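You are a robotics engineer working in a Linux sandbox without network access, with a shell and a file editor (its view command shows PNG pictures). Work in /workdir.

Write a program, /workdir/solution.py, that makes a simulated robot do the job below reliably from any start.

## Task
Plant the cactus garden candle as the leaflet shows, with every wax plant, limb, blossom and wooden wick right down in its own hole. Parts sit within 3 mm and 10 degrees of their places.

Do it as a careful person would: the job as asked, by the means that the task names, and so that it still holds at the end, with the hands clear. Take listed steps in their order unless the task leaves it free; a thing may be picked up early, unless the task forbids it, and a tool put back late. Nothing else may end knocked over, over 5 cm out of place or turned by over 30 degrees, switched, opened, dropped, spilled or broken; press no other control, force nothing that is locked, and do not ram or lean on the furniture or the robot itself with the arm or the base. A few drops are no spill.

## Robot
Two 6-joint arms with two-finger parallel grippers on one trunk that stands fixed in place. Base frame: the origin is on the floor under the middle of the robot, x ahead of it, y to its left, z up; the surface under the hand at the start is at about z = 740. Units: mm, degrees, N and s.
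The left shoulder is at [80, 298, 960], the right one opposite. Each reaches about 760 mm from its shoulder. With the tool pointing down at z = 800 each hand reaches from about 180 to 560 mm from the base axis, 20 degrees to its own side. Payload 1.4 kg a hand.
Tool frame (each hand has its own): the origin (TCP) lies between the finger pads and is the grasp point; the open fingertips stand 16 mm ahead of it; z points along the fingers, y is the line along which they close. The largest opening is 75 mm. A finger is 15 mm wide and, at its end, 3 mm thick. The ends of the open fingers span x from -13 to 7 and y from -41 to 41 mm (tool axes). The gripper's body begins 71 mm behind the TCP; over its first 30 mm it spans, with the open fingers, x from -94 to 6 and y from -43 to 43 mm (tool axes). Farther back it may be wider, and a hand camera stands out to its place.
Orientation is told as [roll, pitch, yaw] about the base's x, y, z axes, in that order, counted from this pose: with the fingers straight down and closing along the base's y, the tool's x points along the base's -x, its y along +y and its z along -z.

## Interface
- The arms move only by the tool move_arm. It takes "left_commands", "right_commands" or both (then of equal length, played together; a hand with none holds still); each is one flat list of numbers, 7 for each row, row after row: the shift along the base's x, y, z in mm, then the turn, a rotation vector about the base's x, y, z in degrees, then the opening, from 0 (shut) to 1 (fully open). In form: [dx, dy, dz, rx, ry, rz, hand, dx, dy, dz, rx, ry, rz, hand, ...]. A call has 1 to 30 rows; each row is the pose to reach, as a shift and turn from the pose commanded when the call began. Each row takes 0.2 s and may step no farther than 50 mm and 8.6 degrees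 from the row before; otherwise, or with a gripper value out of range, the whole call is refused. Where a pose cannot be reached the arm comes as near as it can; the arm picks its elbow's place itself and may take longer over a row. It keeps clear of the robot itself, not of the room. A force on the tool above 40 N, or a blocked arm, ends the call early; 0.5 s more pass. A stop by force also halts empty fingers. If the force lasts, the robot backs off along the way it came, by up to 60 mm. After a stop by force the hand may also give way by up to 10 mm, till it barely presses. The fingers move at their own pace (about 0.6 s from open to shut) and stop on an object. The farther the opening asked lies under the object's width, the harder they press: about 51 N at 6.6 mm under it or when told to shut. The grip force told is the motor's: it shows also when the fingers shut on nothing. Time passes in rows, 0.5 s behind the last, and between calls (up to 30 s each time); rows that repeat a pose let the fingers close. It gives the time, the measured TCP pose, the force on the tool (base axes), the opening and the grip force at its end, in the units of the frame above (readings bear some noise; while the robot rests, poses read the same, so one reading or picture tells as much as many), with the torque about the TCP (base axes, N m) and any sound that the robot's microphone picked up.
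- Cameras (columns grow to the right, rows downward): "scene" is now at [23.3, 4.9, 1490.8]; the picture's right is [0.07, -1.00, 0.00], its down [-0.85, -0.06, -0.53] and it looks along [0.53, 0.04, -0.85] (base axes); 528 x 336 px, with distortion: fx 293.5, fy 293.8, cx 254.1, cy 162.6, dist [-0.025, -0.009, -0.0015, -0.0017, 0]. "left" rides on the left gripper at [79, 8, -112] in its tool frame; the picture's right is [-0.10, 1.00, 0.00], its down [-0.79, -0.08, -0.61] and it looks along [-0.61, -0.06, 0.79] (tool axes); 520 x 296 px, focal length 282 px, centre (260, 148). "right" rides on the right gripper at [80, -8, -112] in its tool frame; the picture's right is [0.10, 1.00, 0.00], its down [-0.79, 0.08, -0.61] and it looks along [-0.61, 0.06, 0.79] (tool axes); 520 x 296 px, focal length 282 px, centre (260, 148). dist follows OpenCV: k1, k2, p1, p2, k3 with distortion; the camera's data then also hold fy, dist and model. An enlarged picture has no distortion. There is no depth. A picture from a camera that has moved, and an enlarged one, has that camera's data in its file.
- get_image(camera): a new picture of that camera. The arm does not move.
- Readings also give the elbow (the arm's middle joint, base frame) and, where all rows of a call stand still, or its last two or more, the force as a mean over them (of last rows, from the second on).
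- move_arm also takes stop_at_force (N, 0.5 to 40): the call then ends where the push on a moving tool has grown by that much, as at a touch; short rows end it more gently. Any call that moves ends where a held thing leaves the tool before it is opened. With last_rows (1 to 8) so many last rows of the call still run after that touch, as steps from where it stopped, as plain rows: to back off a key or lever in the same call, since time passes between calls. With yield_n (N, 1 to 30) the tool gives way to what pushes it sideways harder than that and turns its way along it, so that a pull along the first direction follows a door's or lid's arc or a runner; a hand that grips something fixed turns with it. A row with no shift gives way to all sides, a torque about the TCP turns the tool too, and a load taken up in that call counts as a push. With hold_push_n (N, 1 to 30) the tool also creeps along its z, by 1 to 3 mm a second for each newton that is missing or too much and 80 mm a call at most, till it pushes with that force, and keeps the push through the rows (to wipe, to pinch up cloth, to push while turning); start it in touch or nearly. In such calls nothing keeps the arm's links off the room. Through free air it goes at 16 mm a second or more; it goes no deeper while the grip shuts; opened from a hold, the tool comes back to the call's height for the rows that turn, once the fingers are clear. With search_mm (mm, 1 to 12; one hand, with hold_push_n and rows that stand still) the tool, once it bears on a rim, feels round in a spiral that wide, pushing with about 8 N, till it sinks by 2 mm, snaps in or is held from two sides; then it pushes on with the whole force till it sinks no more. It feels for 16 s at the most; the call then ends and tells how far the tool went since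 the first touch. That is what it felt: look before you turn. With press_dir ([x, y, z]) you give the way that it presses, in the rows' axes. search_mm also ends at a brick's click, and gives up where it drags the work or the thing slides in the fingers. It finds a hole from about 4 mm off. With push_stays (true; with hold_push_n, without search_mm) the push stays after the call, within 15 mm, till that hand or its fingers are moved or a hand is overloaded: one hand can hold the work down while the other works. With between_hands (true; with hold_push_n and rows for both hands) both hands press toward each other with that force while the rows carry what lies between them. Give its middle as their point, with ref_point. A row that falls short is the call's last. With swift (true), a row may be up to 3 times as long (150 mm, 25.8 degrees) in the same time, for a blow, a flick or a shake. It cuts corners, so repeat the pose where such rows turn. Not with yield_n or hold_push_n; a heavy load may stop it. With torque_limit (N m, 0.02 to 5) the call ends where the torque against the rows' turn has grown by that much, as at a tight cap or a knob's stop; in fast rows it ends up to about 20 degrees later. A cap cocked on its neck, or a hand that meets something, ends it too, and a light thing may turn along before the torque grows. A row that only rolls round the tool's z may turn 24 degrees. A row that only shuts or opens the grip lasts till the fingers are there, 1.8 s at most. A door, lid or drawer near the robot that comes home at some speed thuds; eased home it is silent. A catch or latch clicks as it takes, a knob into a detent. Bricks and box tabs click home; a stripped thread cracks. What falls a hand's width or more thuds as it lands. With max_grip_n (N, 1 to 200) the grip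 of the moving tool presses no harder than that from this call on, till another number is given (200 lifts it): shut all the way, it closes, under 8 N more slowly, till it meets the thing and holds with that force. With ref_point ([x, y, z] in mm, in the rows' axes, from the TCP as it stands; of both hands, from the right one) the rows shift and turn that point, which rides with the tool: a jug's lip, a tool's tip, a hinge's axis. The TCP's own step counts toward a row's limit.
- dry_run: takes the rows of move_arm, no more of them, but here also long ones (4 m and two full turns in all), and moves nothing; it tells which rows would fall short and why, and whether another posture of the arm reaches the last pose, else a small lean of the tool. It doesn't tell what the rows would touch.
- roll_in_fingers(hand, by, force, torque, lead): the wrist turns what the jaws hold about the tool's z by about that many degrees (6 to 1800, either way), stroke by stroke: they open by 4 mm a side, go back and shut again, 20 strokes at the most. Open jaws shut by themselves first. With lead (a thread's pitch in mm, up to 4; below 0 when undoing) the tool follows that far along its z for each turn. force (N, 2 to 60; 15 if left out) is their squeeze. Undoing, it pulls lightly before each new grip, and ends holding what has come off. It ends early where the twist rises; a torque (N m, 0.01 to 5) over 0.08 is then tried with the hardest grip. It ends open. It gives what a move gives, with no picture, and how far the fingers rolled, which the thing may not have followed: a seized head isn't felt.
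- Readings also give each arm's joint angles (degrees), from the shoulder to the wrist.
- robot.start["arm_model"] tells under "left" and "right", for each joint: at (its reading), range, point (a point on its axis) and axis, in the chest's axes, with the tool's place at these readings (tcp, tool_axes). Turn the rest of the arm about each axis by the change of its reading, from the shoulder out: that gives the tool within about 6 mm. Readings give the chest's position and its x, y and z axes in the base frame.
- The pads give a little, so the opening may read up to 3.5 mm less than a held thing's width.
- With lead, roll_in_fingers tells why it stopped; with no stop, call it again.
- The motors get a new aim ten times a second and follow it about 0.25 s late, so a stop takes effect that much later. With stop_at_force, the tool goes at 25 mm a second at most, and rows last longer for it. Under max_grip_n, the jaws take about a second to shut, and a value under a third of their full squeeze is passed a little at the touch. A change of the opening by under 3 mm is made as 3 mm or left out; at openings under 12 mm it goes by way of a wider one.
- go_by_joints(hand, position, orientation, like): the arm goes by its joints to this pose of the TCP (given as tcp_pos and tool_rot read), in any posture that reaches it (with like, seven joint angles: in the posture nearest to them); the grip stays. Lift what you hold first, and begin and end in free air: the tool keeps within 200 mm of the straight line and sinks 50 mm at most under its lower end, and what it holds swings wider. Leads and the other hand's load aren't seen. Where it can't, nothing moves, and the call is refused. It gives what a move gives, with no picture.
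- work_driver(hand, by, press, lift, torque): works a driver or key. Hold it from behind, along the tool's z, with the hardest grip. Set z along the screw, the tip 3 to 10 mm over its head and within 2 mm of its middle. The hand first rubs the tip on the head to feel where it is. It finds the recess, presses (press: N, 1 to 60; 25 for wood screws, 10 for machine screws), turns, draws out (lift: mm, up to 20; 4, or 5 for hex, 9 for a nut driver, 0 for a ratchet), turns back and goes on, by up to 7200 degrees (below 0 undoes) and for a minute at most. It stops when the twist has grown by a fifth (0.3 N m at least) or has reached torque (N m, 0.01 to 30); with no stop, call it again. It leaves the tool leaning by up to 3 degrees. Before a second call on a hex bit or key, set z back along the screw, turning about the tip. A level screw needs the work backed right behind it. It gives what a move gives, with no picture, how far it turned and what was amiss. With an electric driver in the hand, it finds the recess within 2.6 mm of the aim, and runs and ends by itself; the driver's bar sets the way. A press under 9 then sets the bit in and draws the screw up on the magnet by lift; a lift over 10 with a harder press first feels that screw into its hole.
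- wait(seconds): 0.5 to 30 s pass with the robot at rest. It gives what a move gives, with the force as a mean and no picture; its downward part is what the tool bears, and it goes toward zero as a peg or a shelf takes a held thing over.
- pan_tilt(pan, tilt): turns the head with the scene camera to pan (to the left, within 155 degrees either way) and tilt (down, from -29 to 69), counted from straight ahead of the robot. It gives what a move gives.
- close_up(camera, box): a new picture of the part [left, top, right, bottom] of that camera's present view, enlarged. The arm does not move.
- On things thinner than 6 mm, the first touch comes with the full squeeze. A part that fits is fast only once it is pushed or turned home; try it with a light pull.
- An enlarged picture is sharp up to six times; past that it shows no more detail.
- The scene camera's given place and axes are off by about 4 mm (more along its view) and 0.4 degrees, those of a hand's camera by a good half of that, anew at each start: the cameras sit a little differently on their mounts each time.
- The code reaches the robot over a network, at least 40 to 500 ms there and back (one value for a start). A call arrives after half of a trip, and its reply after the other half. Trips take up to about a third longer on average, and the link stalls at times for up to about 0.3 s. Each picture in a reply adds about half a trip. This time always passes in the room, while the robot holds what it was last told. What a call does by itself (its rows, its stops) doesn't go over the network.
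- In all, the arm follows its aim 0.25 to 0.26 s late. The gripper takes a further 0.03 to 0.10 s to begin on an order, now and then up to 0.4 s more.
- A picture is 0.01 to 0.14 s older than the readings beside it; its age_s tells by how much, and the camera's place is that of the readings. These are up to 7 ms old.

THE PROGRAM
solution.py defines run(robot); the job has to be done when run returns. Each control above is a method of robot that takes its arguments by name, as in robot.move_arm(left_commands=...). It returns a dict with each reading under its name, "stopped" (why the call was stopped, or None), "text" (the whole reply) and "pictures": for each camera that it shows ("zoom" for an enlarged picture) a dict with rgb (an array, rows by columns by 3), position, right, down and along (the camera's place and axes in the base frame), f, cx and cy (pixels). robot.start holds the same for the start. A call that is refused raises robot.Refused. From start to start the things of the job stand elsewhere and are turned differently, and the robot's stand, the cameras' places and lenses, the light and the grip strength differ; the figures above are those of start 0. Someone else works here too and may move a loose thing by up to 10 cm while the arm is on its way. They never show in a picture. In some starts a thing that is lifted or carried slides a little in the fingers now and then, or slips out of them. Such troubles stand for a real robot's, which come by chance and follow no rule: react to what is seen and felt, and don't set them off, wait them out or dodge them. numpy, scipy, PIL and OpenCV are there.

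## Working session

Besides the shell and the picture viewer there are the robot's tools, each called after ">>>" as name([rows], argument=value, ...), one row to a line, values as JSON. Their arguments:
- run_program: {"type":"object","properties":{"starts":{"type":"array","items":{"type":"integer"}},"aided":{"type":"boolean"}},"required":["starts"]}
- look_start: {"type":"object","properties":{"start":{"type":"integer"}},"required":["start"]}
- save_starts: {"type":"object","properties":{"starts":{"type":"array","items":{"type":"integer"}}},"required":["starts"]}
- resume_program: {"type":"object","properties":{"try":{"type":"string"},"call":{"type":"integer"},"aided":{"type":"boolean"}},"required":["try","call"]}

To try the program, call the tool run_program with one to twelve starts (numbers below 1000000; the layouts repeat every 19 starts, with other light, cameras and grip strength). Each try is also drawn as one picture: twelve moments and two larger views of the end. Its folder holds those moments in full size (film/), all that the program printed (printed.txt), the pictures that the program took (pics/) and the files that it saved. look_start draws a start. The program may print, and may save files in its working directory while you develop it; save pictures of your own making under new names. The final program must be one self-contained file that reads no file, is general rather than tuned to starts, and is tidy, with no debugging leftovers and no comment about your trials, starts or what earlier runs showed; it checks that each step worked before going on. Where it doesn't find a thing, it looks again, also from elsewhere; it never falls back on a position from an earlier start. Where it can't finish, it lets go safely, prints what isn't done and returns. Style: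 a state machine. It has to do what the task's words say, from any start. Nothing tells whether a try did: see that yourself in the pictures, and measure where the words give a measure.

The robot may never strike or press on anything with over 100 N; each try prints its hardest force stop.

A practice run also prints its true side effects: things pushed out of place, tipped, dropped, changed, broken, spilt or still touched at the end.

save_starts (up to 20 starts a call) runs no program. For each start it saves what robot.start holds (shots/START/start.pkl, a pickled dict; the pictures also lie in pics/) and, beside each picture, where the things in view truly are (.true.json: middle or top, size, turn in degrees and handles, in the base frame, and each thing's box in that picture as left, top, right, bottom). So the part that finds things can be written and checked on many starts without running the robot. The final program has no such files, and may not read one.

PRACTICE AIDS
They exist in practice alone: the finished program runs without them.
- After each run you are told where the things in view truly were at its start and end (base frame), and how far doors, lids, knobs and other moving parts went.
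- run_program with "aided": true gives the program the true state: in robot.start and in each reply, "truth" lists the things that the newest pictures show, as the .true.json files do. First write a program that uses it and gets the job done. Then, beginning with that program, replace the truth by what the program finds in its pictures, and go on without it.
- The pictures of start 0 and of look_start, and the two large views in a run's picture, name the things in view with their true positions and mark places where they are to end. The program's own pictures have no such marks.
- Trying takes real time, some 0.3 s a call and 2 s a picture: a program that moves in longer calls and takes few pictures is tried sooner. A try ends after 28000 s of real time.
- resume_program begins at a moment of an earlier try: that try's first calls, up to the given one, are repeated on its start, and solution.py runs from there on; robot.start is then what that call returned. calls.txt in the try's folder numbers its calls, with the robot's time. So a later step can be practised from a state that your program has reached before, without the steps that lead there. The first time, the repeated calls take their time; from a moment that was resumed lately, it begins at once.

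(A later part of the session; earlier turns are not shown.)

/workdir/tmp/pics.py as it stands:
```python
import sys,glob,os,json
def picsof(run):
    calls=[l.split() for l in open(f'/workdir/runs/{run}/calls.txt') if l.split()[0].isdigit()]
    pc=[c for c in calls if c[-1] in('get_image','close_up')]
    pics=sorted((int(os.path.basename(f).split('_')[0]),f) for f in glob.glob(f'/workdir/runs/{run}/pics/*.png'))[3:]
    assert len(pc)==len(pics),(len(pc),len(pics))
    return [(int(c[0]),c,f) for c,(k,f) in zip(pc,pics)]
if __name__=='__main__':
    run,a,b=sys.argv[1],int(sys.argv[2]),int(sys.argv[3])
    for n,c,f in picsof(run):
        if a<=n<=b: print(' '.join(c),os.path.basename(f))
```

>>> run_program(starts=[182,183,184,185,186,187], aided=false)

```text
start 182: the program ran to its end; ended at 1569 s after 1272 calls; force stops 0; side effects: none; picture: runs/074_start182/film.png
truly, at the start (base frame, mm): large barrel cactus middle [608.0, 178.0, 772.0], turned 89.0 degrees; tall cactus trunk middle [398.0, 337.0, 762.0], turned 94.0 degrees; small barrel cactus middle [706.0, 352.0, 767.0], turned 98.0 degrees; large cactus pad middle [653.0, -220.0, 785.0], turned 0.0 degrees; cactus arm middle [389.0, -145.0, 760.0], turned 73.0 degrees; cactus arm middle [499.0, -188.0, 769.0], turned 148.0 degrees; small cactus pad middle [558.0, 175.0, 774.0], turned -90.0 degrees; small cactus pad middle [558.0, 250.0, 774.0], turned -90.0 degrees; pink blossom middle [575.0, 366.0, 760.0], turned 93.0 degrees; orange blossom middle [527.0, -310.0, 760.0], turned -40.0 degrees; purple rosette middle [399.0, -382.0, 763.0], turned 168.0 degrees; green rosette middle [405.0, 170.0, 762.0], turned -64.0 degrees; red rosette middle [419.0, 78.0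, 763.0], turned -123.0 degrees; blue rosette middle [586.0, 326.0, 762.0], turned -91.0 degrees; white rosette middle [427.0, -220.0, 762.0], turned -120.0 degrees; wooden wick middle [463.0, -295.0, 769.0], turned -90.0 degrees
truly, at the end (base frame, mm): large barrel cactus middle [638.0, 78.0, 797.0], turned 72.0 degrees; tall cactus trunk middle [643.0, -15.0, 822.0], turned -89.0 degrees; small barrel cactus middle [580.0, 0.0, 792.0], turned 86.0 degrees; large cactus pad middle [643.0, -114.0, 805.0], turned -90.0 degrees; cactus arm middle [642.0, 17.0, 836.0], turned 90.0 degrees; cactus arm middle [644.0, -47.0, 848.0], turned 158.0 degrees; small cactus pad middle [643.0, -132.0, 847.0], turned -89.0 degrees; small cactus pad middle [642.0, -96.0, 847.0], turned 90.0 degrees; pink blossom middle [638.0, 78.0, 823.0], turned 84.0 degrees; yellow blossom middle [643.0, -15.0, 872.0], turned 20.0 degrees; orange blossom middle [580.0, 0.0, 813.0], turned -12.0 degrees; purple rosette middle [579.0, 92.0, 788.0], turned -141.0 degrees; green rosette middle [579.0, 48.0, 787.0], turned -73.0 degrees; red rosette middle [579.0, -48.0, 788.0], turned -149.0 degrees; blue rosette middle [579.0, -91.0, 787.0], turned -82.0 degrees; white rosette middle [579.0, -134.0, 787.0], turned -86.0 degrees
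green large barrel: planted
green trunk: planted
lime large pad: planted
brown wick: planted
brown wick: planted
teal small barrel: planted
purple leafy rosette: planted
green plump rosette: planted
red rose: planted
blue plump rosette: planted
white pale rosette: planted
green arm: planted
green arm: the right arm does not reach there
green arm: planted
lime small pad: planted
lime small pad: planted
yellow blossom: planted
pink blossom: planted
orange blossom: planted

start 183: the program ran to its end; ended at 1939 s after 1557 calls; force stops 0; side effects: none; picture: runs/074_start183/film.png
truly, at the start (base frame, mm): large barrel cactus middle [553.0, 80.0, 777.0], turned -90.0 degrees; tall cactus trunk middle [570.0, 180.0, 764.0], turned -99.0 degrees; small barrel cactus middle [553.0, 230.0, 772.0], turned -90.0 degrees; cactus arm middle [420.0, -279.0, 769.0], turned 172.0 degrees; cactus arm middle [482.0, -439.0, 769.0], turned 51.0 degrees; small cactus pad middle [458.0, 75.0, 774.0], turned -90.0 degrees; small cactus pad middle [458.0, 150.0, 774.0], turned -90.0 degrees; pink blossom middle [379.0, 275.0, 760.0], turned 31.0 degrees; yellow blossom middle [415.0, -220.0, 760.0], turned 127.0 degrees; orange blossom middle [392.0, -413.0, 760.0], turned -121.0 degrees; purple rosette middle [313.0, -298.0, 763.0], turned -21.0 degrees; green rosette middle [302.0, -137.0, 762.0], turned 13.0 degrees; red rosette middle [314.0, 76.0, 763.0], turned 178.0 degrees; blue rosette middle [501.0, 270.0, 762.0], turned -154.0 degrees; white rosette middle [405.0, -104.0, 762.0], turned 88.0 degrees; wooden wick middle [363.0, -395.0, 769.0], turned -90.0 degrees
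truly, at the end (base frame, mm): large barrel cactus middle [539.0, -22.0, 797.0], turned -99.0 degrees; tall cactus trunk middle [543.0, -115.0, 822.0], turned -88.0 degrees; small barrel cactus middle [481.0, -100.0, 792.0], turned -119.0 degrees; large cactus pad middle [543.0, -214.0, 805.0], turned -90.0 degrees; cactus arm middle [544.0, -148.0, 848.0], turned -137.0 degrees; cactus arm middle [542.0, -83.0, 836.0], turned 28.0 degrees; small cactus pad middle [543.0, -232.0, 847.0], turned -91.0 degrees; small cactus pad middle [543.0, -196.0, 847.0], turned 90.0 degrees; pink blossom middle [538.0, -23.0, 823.0], turned 29.0 degrees; yellow blossom middle [543.0, -115.0, 872.0], turned 139.0 degrees; orange blossom middle [481.0, -100.0, 813.0], turned -39.0 degrees; purple rosette middle [479.0, -8.0, 788.0], turned 43.0 degrees; green rosette middle [479.0, -52.0, 787.0], turned 13.0 degrees; red rosette middle [479.0, -148.0, 788.0], turned 78.0 degrees; blue rosette middle [479.0, -191.0, 787.0], turned -62.0 degrees; white rosette middle [479.0, -234.0, 787.0], turned 135.0 degrees
green large barrel: planted
green trunk: planted
lime large pad: planted
brown wick: planted
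brown wick: planted
teal small barrel: planted
purple leafy rosette: planted
green plump rosette: planted
red rose: planted
blue plump rosette: planted
white pale rosette: planted
green arm: planted
green arm: planted
lime small pad: planted
lime small pad: planted
yellow blossom: planted
pink blossom: planted
orange blossom: planted

start 184: the program ran to its end; ended at 2162 s after 1319 calls; force stops 0; side effects: none; picture: runs/074_start184/film.png
truly, at the start (base frame, mm): large barrel cactus middle [544.0, 169.0, 772.0], turned -83.0 degrees; tall cactus trunk middle [646.0, 256.0, 762.0], turned 142.0 degrees; small barrel cactus middle [652.0, 370.0, 767.0], turned 66.0 degrees; large cactus pad middle [603.0, -220.0, 785.0], turned 0.0 degrees; cactus arm middle [414.0, -259.0, 757.0], turned -1.0 degrees; cactus arm middle [606.0, -251.0, 769.0], turned -80.0 degrees; small cactus pad middle [508.0, 175.0, 774.0], turned -90.0 degrees; small cactus pad middle [508.0, 250.0, 774.0], turned -90.0 degrees; pink blossom middle [461.0, 281.0, 760.0], turned 62.0 degrees; yellow blossom middle [440.0, -153.0, 760.0], turned -171.0 degrees; purple rosette middle [486.0, -402.0, 763.0], turned 0.0 degrees; green rosette middle [378.0, -58.0, 762.0], turned 11.0 degrees; red rosette middle [459.0, 116.0, 763.0], turned 112.0 degrees; blue rosette middle [372.0, 83.0, 762.0], turned -32.0 degrees; white rosette middle [363.0, -289.0, 762.0], turned -22.0 degrees; wooden wick middle [413.0, -370.0, 769.0], turned -90.0 degrees
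truly, at the end (base frame, mm): large barrel cactus middle [589.0, 78.0, 797.0], turned -30.0 degrees; tall cactus trunk middle [593.0, -15.0, 822.0], turned -91.0 degrees; small barrel cactus middle [531.0, 0.0, 792.0], turned 29.0 degrees; large cactus pad middle [593.0, -114.0, 805.0], turned -89.0 degrees; cactus arm middle [593.0, -47.0, 848.0], turned 58.0 degrees; cactus arm middle [594.0, 17.0, 836.0], turned -87.0 degrees; small cactus pad middle [593.0, -132.0, 847.0], turned -87.0 degrees; small cactus pad middle [593.0, -96.0, 847.0], turned 91.0 degrees; pink blossom middle [589.0, 78.0, 823.0], turned 52.0 degrees; yellow blossom middle [593.0, -15.0, 872.0], turned -151.0 degrees; orange blossom middle [530.0, 0.0, 813.0], turned 140.0 degrees; purple rosette middle [529.0, 92.0, 788.0], turned 27.0 degrees; green rosette middle [529.0, 48.0, 787.0], turned 24.0 degrees; red rosette middle [529.0, -48.0, 788.0], turned 97.0 degrees; blue rosette middle [529.0, -91.0, 787.0], turned -59.0 degrees; white rosette middle [529.0, -134.0, 787.0], turned 83.0 degrees
green large barrel: it is not seen before the fingers
green large barrel: planted
green trunk: planted
lime large pad: planted
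brown wick: planted
brown wick: planted
teal small barrel: planted
purple leafy rosette: planted
green plump rosette: planted
red rose: planted
blue plump rosette: planted
white pale rosette: planted
green arm: planted
green arm: planted
lime small pad: planted
lime small pad: planted
yellow blossom: planted
pink blossom: planted
orange blossom: planted

start 185: the program ran to its end; ended at 1937 s after 1577 calls; force stops 0; side effects: none; picture: runs/074_start185/film.png
truly, at the start (base frame, mm): large barrel cactus middle [683.0, 195.0, 771.0], turned -112.0 degrees; tall cactus trunk middle [442.0, 220.0, 764.0], turned 78.0 degrees; small barrel cactus middle [620.0, 330.0, 767.0], turned -165.0 degrees; large cactus pad middle [653.0, -220.0, 785.0], turned 0.0 degrees; cactus arm middle [598.0, -381.0, 769.0], turned 75.0 degrees; cactus arm middle [604.0, -294.0, 757.0], turned 88.0 degrees; small cactus pad middle [558.0, 175.0, 774.0], turned -90.0 degrees; small cactus pad middle [558.0, 250.0, 774.0], turned -90.0 degrees; pink blossom middle [565.0, 384.0, 751.0], turned -154.0 degrees; yellow blossom middle [532.0, -209.0, 760.0], turned 66.0 degrees; orange blossom middle [542.0, -260.0, 760.0], turned -66.0 degrees; purple rosette middle [418.0, -140.0, 763.0], turned -150.0 degrees; green rosette middle [488.0, 26.0, 762.0], turned -40.0 degrees; red rosette middle [554.0, 283.0, 763.0], turned -114.0 degrees; blue rosette middle [498.0, 371.0, 762.0], turned 17.0 degrees; white rosette middle [474.0, -76.0, 762.0], turned -87.0 degrees
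truly, at the end (base frame, mm): large barrel cactus middle [639.0, 78.0, 797.0], turned -117.0 degrees; tall cactus trunk middle [643.0, -15.0, 822.0], turned -91.0 degrees; small barrel cactus middle [580.0, 0.0, 792.0], turned 161.0 degrees; large cactus pad middle [643.0, -114.0, 805.0], turned -88.0 degrees; cactus arm middle [644.0, 17.0, 836.0], turned -177.0 degrees; cactus arm middle [643.0, -47.0, 848.0], turned 126.0 degrees; small cactus pad middle [643.0, -132.0, 847.0], turned -88.0 degrees; small cactus pad middle [642.0, -96.0, 847.0], turned 91.0 degrees; pink blossom middle [639.0, 79.0, 823.0], turned 134.0 degrees; yellow blossom middle [643.0, -14.0, 872.0], turned 99.0 degrees; orange blossom middle [581.0, 0.0, 813.0], turned -39.0 degrees; purple rosette middle [579.0, 92.0, 788.0], turned -141.0 degrees; green rosette middle [579.0, 48.0, 787.0], turned -39.0 degrees; red rosette middle [579.0, -48.0, 788.0], turned 136.0 degrees; blue rosette middle [579.0, -91.0, 787.0], turned -26.0 degrees; white rosette middle [579.0, -134.0, 787.0], turned -60.0 degrees
green large barrel: planted
green trunk: planted
lime large pad: planted
brown wick: planted
brown wick: planted
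teal small barrel: planted
purple leafy rosette: planted
green plump rosette: planted
red rose: planted
blue plump rosette: planted
white pale rosette: planted
green arm: the fingers have not closed on it
green arm: planted
green arm: planted
lime small pad: planted
lime small pad: planted
yellow blossom: planted
pink blossom: planted
orange blossom: planted

start 186: the program ran to its end; ended at 2073 s after 1592 calls; force stops 0; side effects: none; picture: runs/074_start186/film.png
truly, at the start (base frame, mm): large barrel cactus middle [753.0, 126.0, 763.0], turned 128.0 degrees; tall cactus trunk middle [392.0, 255.0, 765.0], turned -84.0 degrees; small barrel cactus middle [603.0, 230.0, 772.0], turned -90.0 degrees; large cactus pad middle [603.0, -320.0, 785.0], turned 0.0 degrees; cactus arm middle [476.0, -365.0, 769.0], turned 63.0 degrees; cactus arm middle [616.0, -516.0, 769.0], turned 29.0 degrees; small cactus pad middle [508.0, 75.0, 774.0], turned -90.0 degrees; small cactus pad middle [508.0, 150.0, 774.0], turned -90.0 degrees; pink blossom middle [556.0, 176.0, 760.0], turned -21.0 degrees; yellow blossom middle [456.0, -277.0, 760.0], turned 135.0 degrees; orange blossom middle [548.0, -387.0, 760.0], turned 111.0 degrees; purple rosette middle [673.0, -494.0, 754.0], turned 148.0 degrees; green rosette middle [555.0, 286.0, 753.0], turned -16.0 degrees; red rosette middle [466.0, 173.0, 763.0], turned -161.0 degrees; blue rosette middle [337.0, 46.0, 753.0], turned 15.0 degrees; white rosette middle [378.0, -381.0, 762.0], turned 174.0 degrees
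truly, at the end (base frame, mm): large barrel cactus middle [589.0, -22.0, 797.0], turned -160.0 degrees; tall cactus trunk middle [593.0, -115.0, 822.0], turned -91.0 degrees; small barrel cactus middle [531.0, -100.0, 792.0], turned -121.0 degrees; large cactus pad middle [593.0, -214.0, 805.0], turned -87.0 degrees; cactus arm middle [593.0, -147.0, 848.0], turned 110.0 degrees; cactus arm middle [594.0, -83.0, 836.0], turned -29.0 degrees; small cactus pad middle [594.0, -232.0, 847.0], turned -87.0 degrees; small cactus pad middle [592.0, -196.0, 847.0], turned 92.0 degrees; pink blossom middle [590.0, -22.0, 823.0], turned -40.0 degrees; yellow blossom middle [593.0, -115.0, 872.0], turned 154.0 degrees; orange blossom middle [531.0, -100.0, 813.0], turned 169.0 degrees; purple rosette middle [529.0, -8.0, 788.0], turned 175.0 degrees; green rosette middle [529.0, -52.0, 787.0], turned -57.0 degrees; red rosette middle [529.0, -148.0, 788.0], turned 99.0 degrees; blue rosette middle [529.0, -191.0, 787.0], turned 35.0 degrees; white rosette middle [529.0, -234.0, 787.0], turned -114.0 degrees
green large barrel: it is not seen before the fingers
green large barrel: it is not seen before the fingers
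green large barrel: it is not seen before the fingers
green trunk: it has not gone into its hole
green trunk: planted
lime large pad: planted
brown wick: planted
brown wick: planted
teal small barrel: planted
green large barrel: planted
purple leafy rosette: planted
green plump rosette: planted
red rose: planted
blue plump rosette: planted
white pale rosette: planted
green arm: planted
green arm: planted
lime small pad: planted
lime small pad: planted
yellow blossom: it has not gone into its hole
yellow blossom: planted
pink blossom: planted
orange blossom: planted

start 187: the program ran to its end; ended at 1872 s after 1432 calls; force stops 0; side effects: none; picture: runs/074_start187/film.png
truly, at the start (base frame, mm): large barrel cactus middle [645.0, 271.0, 772.0], turned 89.0 degrees; tall cactus trunk middle [434.0, 121.0, 762.0], turned -4.0 degrees; small barrel cactus middle [660.0, 378.0, 767.0], turned 145.0 degrees; large cactus pad middle [603.0, -170.0, 785.0], turned 0.0 degrees; cactus arm middle [549.0, -288.0, 769.0], turned -101.0 degrees; cactus arm middle [574.0, -354.0, 769.0], turned 106.0 degrees; small cactus pad middle [508.0, 225.0, 774.0], turned -90.0 degrees; small cactus pad middle [508.0, 300.0, 774.0], turned -90.0 degrees; pink blossom middle [468.0, 404.0, 760.0], turned -33.0 degrees; yellow blossom middle [447.0, -221.0, 760.0], turned 107.0 degrees; orange blossom middle [475.0, -267.0, 760.0], turned -22.0 degrees; purple rosette middle [335.0, -349.0, 754.0], turned -70.0 degrees; green rosette middle [411.0, 63.0, 762.0], turned 14.0 degrees; red rosette middle [335.0, 373.0, 754.0], turned -139.0 degrees; blue rosette middle [441.0, 288.0, 760.0], turned 137.0 degrees; white rosette middle [472.0, -319.0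, 762.0], turned -178.0 degrees
truly, at the end (base frame, mm): large barrel cactus middle [589.0, 128.0, 797.0], turned 71.0 degrees; tall cactus trunk middle [593.0, 35.0, 822.0], turned -91.0 degrees; small barrel cactus middle [531.0, 50.0, 792.0], turned 101.0 degrees; large cactus pad middle [593.0, -64.0, 805.0], turned -91.0 degrees; cactus arm middle [594.0, 67.0, 836.0], turned -153.0 degrees; cactus arm middle [593.0, 3.0, 848.0], turned 142.0 degrees; small cactus pad middle [593.0, -82.0, 847.0], turned -91.0 degrees; small cactus pad middle [593.0, -46.0, 847.0], turned 89.0 degrees; pink blossom middle [589.0, 128.0, 823.0], turned -62.0 degrees; yellow blossom middle [593.0, 35.0, 872.0], turned 129.0 degrees; orange blossom middle [530.0, 50.0, 813.0], turned 1.0 degrees; purple rosette middle [529.0, 142.0, 788.0], turned 12.0 degrees; green rosette middle [529.0, 98.0, 787.0], turned 24.0 degrees; red rosette middle [529.0, 2.0, 788.0], turned -172.0 degrees; blue rosette middle [529.0, -41.0, 787.0], turned 140.0 degrees; white rosette middle [529.0, -84.0, 787.0], turned -125.0 degrees
green large barrel: planted
green trunk: planted
lime large pad: planted
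brown wick: planted
brown wick: planted
teal small barrel: planted
purple leafy rosette: planted
green plump rosette: planted
red rose: planted
blue plump rosette: planted
white pale rosette: planted
green arm: the fingers have not closed on it
green arm: planted
green arm: planted
lime small pad: planted
lime small pad: planted
yellow blossom: planted
pink blossom: planted
orange blossom: planted
```

```bash
cd /workdir && export OMP_NUM_THREADS=1 && cat tmp/wicks.py; python tmp/wicks.py 074
```

```text
# for each run: the last enlarged hand-camera pictures that look at each wick's place
import sys,glob,os,json,cv2,numpy as np
sys.path.insert(0,'/workdir/tmp'); sys.path.insert(0,'/workdir')
from pics import picsof
from mont import mont
CENTRES=[(563,80),(613,-70),(513,80),(613,-20),(513,-70),(563,80),(613,80),(513,30),(563,-20),(513,-20),(613,-20),(613,-20),(513,-120),(563,-20),(613,-20),(563,-120),(563,30),(513,-70),(563,-20)]
ims=[]
for d in sorted(glob.glob(f'/workdir/runs/{sys.argv[1]}_start*')):
    run=os.path.basename(d); s=int(run.split('start')[1]); C=np.array([*CENTRES[s%19],0.]); X=C+[0,0,805]
    best=None
    for n,c,f in picsof(run)[::-1][:3]:
        if 'zoom' not in f: continue
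        j=json.load(open(f[:-4]+'.json')); v=X-np.array(j['position']); z=v@np.array(j['along'])
        u=j['cx']+j['f']*(v@np.array(j['right']))/z; w=j['cy']+j['f']*(v@np.array(j['down']))/z
        im=cv2.imread(f); H,W=im.shape[:2]; sc=j['f']/z
        if z>600 and 100*sc<u<W-100*sc and 45*sc<w<H-45*sc and (best is None or sc>best[0]*1.15): best=(sc,im,u,w,c[1])
    sc,im,u,w,t=best; k=2.0/sc
    M=np.array([[k,0,310-k*u],[0,k,140-k*w]]); o=cv2.warpAffine(im,M,(620,260),flags=cv2.INTER_CUBIC)
    cv2.putText(o,f'{run} t={t}',(3,14),0,0.5,(0,0,255),1); ims.append(o)
mont(ims,'/workdir/tmp/o.png',2)
```

View /workdir/tmp/o.png

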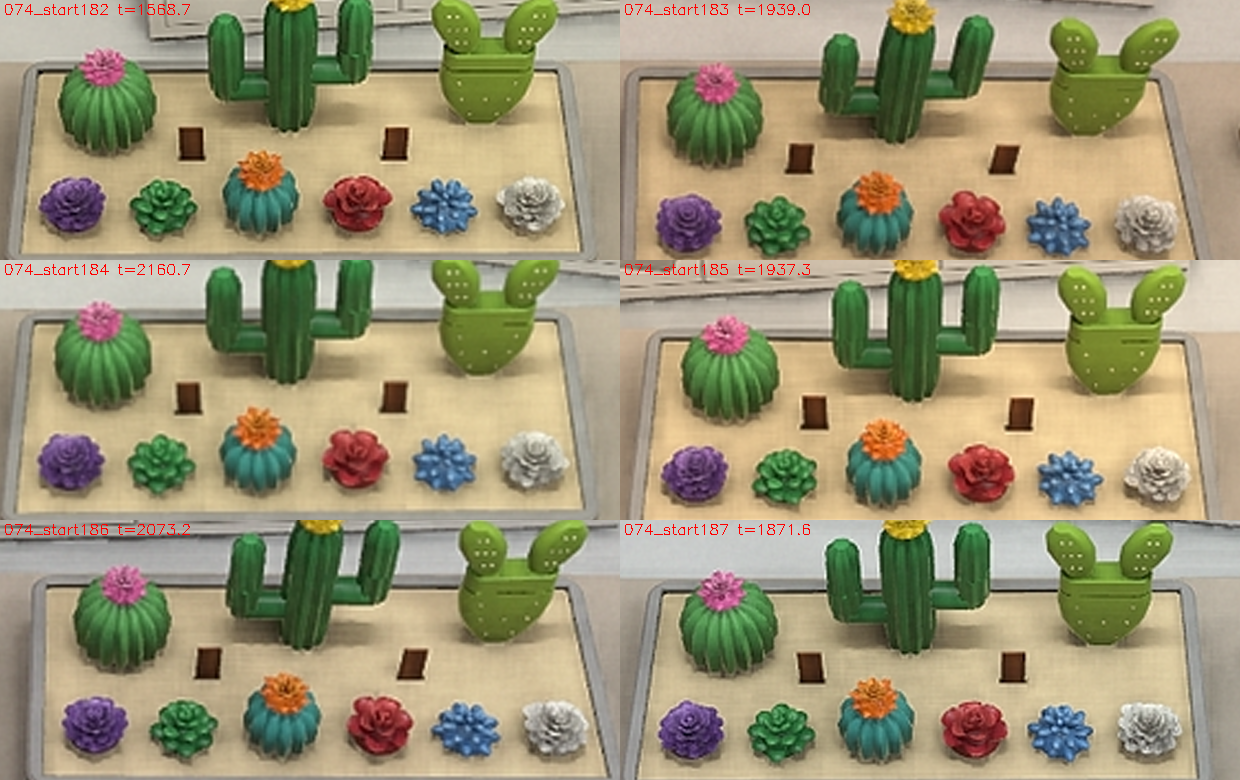

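```bash
cd /workdir && export OMP_NUM_THREADS=1 && python tmp/wicks.py 073; grep -n -i "pad" runs/073_start176/trace.txt | head -40
```

```text
11:   identify lime [  70. -207.  761.] [('lime large pad', array([  40. , -200.7,  763. ]), array([0.  , 0.02, 1.  ]), np.float64(1.04))]
12:   identify lime [-42. 280. 761.] [('lime small pad', array([-55.4, 275. , 763. ]), array([ 0.02, -0.  ,  1.  ]), np.float64(0.92))]
13:   identify lime [-42. 202. 761.] [('lime small pad', array([-55.3, 200.1, 763. ]), array([ 0.01, -0.  ,  1.  ]), np.float64(1.0))]
75:pick @337 t387 cpu79 lime large pad right cost 10.3 lean 45 w 14 at [  40. -201.  763.] tilt 1
77:   refit#10 lime large pad True agree 0.81 clash 0.00 spill 0.00 moved [0.  0.7 0.1] [0.7 0.  0.4] r(0.4)[0.1 0.1]
84:   refit#11 lime large pad True agree 0.62 clash 0.00 spill 0.00 moved [-1.  -0.5 -0.7] [-1.2  0.5  0.1] r(1.0)[ 0.3 -0.5]
88:   refit#12 lime large pad True agree 0.43 clash 0.00 spill 0.00 moved [-0.6  0.1  0.1] [-1.  -0.3 -1.1] l(0.4)[-0.4  0.2] r(0.4)[0.3 0. ] s(1.0)[ 0.2 -0.1]
94:   refit#13 lime large pad True agree 0.41 clash 0.00 spill 0.00 moved [-0.8  0.   0.5] [1.1 0.7 1.2] l(0.4)[-0.6  0.2] r(0.4)[0.5 0.1] s(1.0)[ 0.  -0.6]
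98:   refit#14 lime large pad True agree 0.58 clash 0.00 spill 0.00 moved [-0.  -0.4  1. ] [-0.2  0.3  0.1] l(0.4)[-0.3  0.1] r(0.4)[-0.   0.1] s(1.0)[-0.7  0.2]
104:   refit#15 lime large pad True agree 0.64 clash 0.00 spill 0.00 moved [ 0.2  2.  -1.6] [-1.3 -0.6  0.1] l(0.4)[ 0. -0.] r(0.4)[ 0.1 -0. ] s(1.0)[-0.8  0. ]
108:   refit#16 lime large pad True FAR agree 0.53 clash 0.00 spill 0.00 moved [-0.2  0.1  0.9] [ 0.8 10.5  6. ] l(0.5)[ 0.1 -0.1] r(0.4)[-0.1  0.1] l(0.5)[ 0.1 -0.2]
113:   refit#17 lime large pad True FAR agree 0.57 clash 0.00 spill 0.01 moved [-0.5  0.9 -0.7] [-10.7  -1.9  -2.3] l(0.4)[ 0.  -0.1] r(0.4)[0.1 0. ] s(1.0)[ 0.  -0.4]
119:   refit#18 lime large pad True FAR agree 0.62 clash 0.00 spill 0.00 moved [-0.5 -0.5  3.3] [10.5  2.5  1.2] l(0.4)[-0.1 -0.1] r(0.4)[0. 0.] s(1.0)[-0.7  0.2]
123:   refit#19 lime large pad True agree 0.59 clash 0.00 spill 0.00 moved [ 0.  -0.4 -0. ] [0.3 0.3 0.7] l(0.4)[-0.1  0.1] r(0.4)[-0.1  0.1] s(1.0)[-0.7 -0. ]
129:   refit#20 lime large pad True agree 0.62 clash 0.00 spill 0.00 moved [-0.2  1.2  0.2] [-1.4 -0.6 -0.5] l(0.4)[-0.1  0. ] r(0.4)[ 0.1 -0.1] s(1.0)[-0.4 -0.3]
133:   refit#21 lime large pad True FAR agree 0.54 clash 0.00 spill 0.00 moved [-0.5  1.9 -1. ] [ 0.8 12.   6.4] l(0.5)[ 0.1 -0.1] r(2.0)[-2.   2.1] l(0.5)[ 0.1 -0.2]
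138:   refit#22 lime large pad True FAR agree 0.54 clash 0.00 spill 0.01 moved [-0.   1.5 -1.1] [-10.9  -0.2  -5.7] l(0.4)[-0.  -0.2] r(0.4)[0.2 0.1] s(1.0)[0.1 0.1]
143:   refit#23 lime large pad True agree 0.64 clash 0.00 spill 0.00 moved [-0.   0.1 -0.1] [-1.   0.1 -0.2] l(0.4)[-0.  -0.1] r(0.4)[0.1 0. ] s(1.0)[-0.  -0.2]
149:   identify lime [-149. -100.  762.] [('lime large pad', array([-157.2, -118.7,  755.1]), array([0.39, 0.92, 0.04]), np.float64(1.0))]
151:pick @507 t623 cpu118 lime large pad left cost 11.2 lean 2 w 48 at [-157. -119.  755.] tilt 88
153:   refit#24 lime large pad True agree 0.94 clash 0.00 spill 0.00 moved [-0.2  0.1 -0.2] [0.4 0.5 0.2] l(0.4)[-0. -0.]
160:   refit#25 lime large pad True agree 0.71 clash 0.00 spill 0.00 moved [-0.5 -0.2 -0.1] [ 1.1  0.1 -0.4] l(0.4)[-0.   0.1]
164:   refit#26 lime large pad True agree 0.59 clash 0.00 spill 0.00 moved [ 0.2 -0.2  0.4] [-0.2 -0.7  0.7] l(0.4)[-0.1  0.4] r(0.4)[0.2 0.3]
170:   refit#27 lime large pad True agree 0.62 clash 0.00 spill 0.00 moved [ 1.9 -0.8 -0.5] [ 2.  -0.5  0.4] l(0.4)[0.  0.4] r(0.4)[0.3 0.2] s(1.0)[-0.6  0. ]
174:   refit#28 lime large pad True agree 0.72 clash 0.00 spill 0.00 moved [ 0.2 -1.9  1. ] [-0.6 -0.6  0.5] l(0.4)[-0.2  0.2] r(0.4)[ 0.1 -0.5] l(0.4)[-0.2  0.2]
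180:   refit#29 lime large pad True agree 0.65 clash 0.00 spill 0.00 moved [0.2 2.2 0.2] [ 1.6 -0.3  0. ] l(0.3)[-0.   0.1] r(1.0)[ 0.2 -0.6]
182:   refit#30 lime large pad True agree 0.79 clash 0.00 spill 0.00 moved [-0.   0.3  0.3] [-0.2  0.3  1.1] l(0.3)[0.  0.2] r(1.0)[-0.6 -0.4] s(1.0)[0.2 0.5]
473:pick @1125 t1494 cpu172 lime small pad left cost 6.9 lean 1 w 10 at [-55. 200. 763.] tilt 1
475:   refit#90 lime small pad True agree 0.55 clash 0.00 spill 0.00 moved [ 0.3  0.2 -0.1] [ 0.3 -0.4 -0.2] l(0.4)[ 0.1 -0. ] s(1.0)[-0.   0.4]
482:   refit#91 lime small pad True agree 0.23 clash 0.00 spill 0.00 moved [-0.6 -1.   0. ] [-2.8  0.   0. ] l(0.4)[-0.1  0. ]
486:   refit#92 lime small pad True agree 0.33 clash 0.00 spill 0.00 moved [-0.4 -0.8  0.9] [-0.9  1.3  0.2] l(0.4)[-0.1  0. ] r(0.5)[-0.2  0.1] s(0.4)[-0.1 -0.4] r(0.4)[0.5 0.1]
492:   refit#93 lime small pad True agree 0.09 clash 0.00 spill 0.00 moved [ 0.9 -0.1  1. ] [ 0.2 -0.3  0.5] l(0.4)[-0.  -0.1] r(0.4)[-0.1  0. ] s(1.0)[-0.2 -0.5]
494:   refit#94 lime small pad True agree 0.65 clash 0.01 spill 0.00 moved [-0.3 -0.1  2.1] [1.  0.  1.2] l(0.4)[-0.4 -0.4] r(0.4)[0.3 0.5] s(1.0)[-0.5  0.9]
498:pick @1178 t1566 cpu176 lime small pad left cost 2.7 lean 40 w 24 at [-55. 200. 763.] tilt 0
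500:   refit#95 lime small pad True agree 0.80 clash 0.00 spill 0.00 moved [ 0.  -0.1 -0. ] [-0.1  0.1 -0.2] l(2.0)[-0.3 -0.2]
506:   refit#96 lime small pad True agree 0.37 clash 0.00 spill 0.00 moved [ 0.5  0.2 -0.2] [ 0.  -1.1  0.1] l(1.0)[ 0.1 -0.1]
510:   refit#97 lime large pad True agree 0.90 clash 0.00 spill 0.00 moved [-0.1  0.  -0.2] [-0.4  0.9  2. ] l(2.0)[-0.4  2.2] r(0.6)[ 1.  -0.3] s(1.0)[0.2 0.4]
511:   refit#98 lime large pad True agree 0.85 clash 0.00 spill 0.00 moved [-0.  0. -0.] [ 0.   0.1 -0.4] l(0.4)[0. 0.] r(0.4)[ 0.1 -0.1] s(0.4)[-0.  0.] r(2.0)[-0.5  2. ]
512:   refit#99 lime small pad True agree 0.39 clash 0.00 spill 0.00 moved [-0.8  0.6  0.9] [ 0.4 -0.7  0.5] l(0.3)[ 0.  -0.5] r(0.3)[-0.2  0.2] s(0.3)[ 0. -0.] r(0.4)[-0.5  0.1]
520:   refit#100 lime small pad True agree 0.05 clash 0.00 spill 0.00 moved [ 0.2 -0.7 -0.4] [-0.1 -0.2 -0. ] l(1.0)[-0.3 -0.4] r(0.3)[-0. -0.] s(1.0)[ 0. -0.]
```

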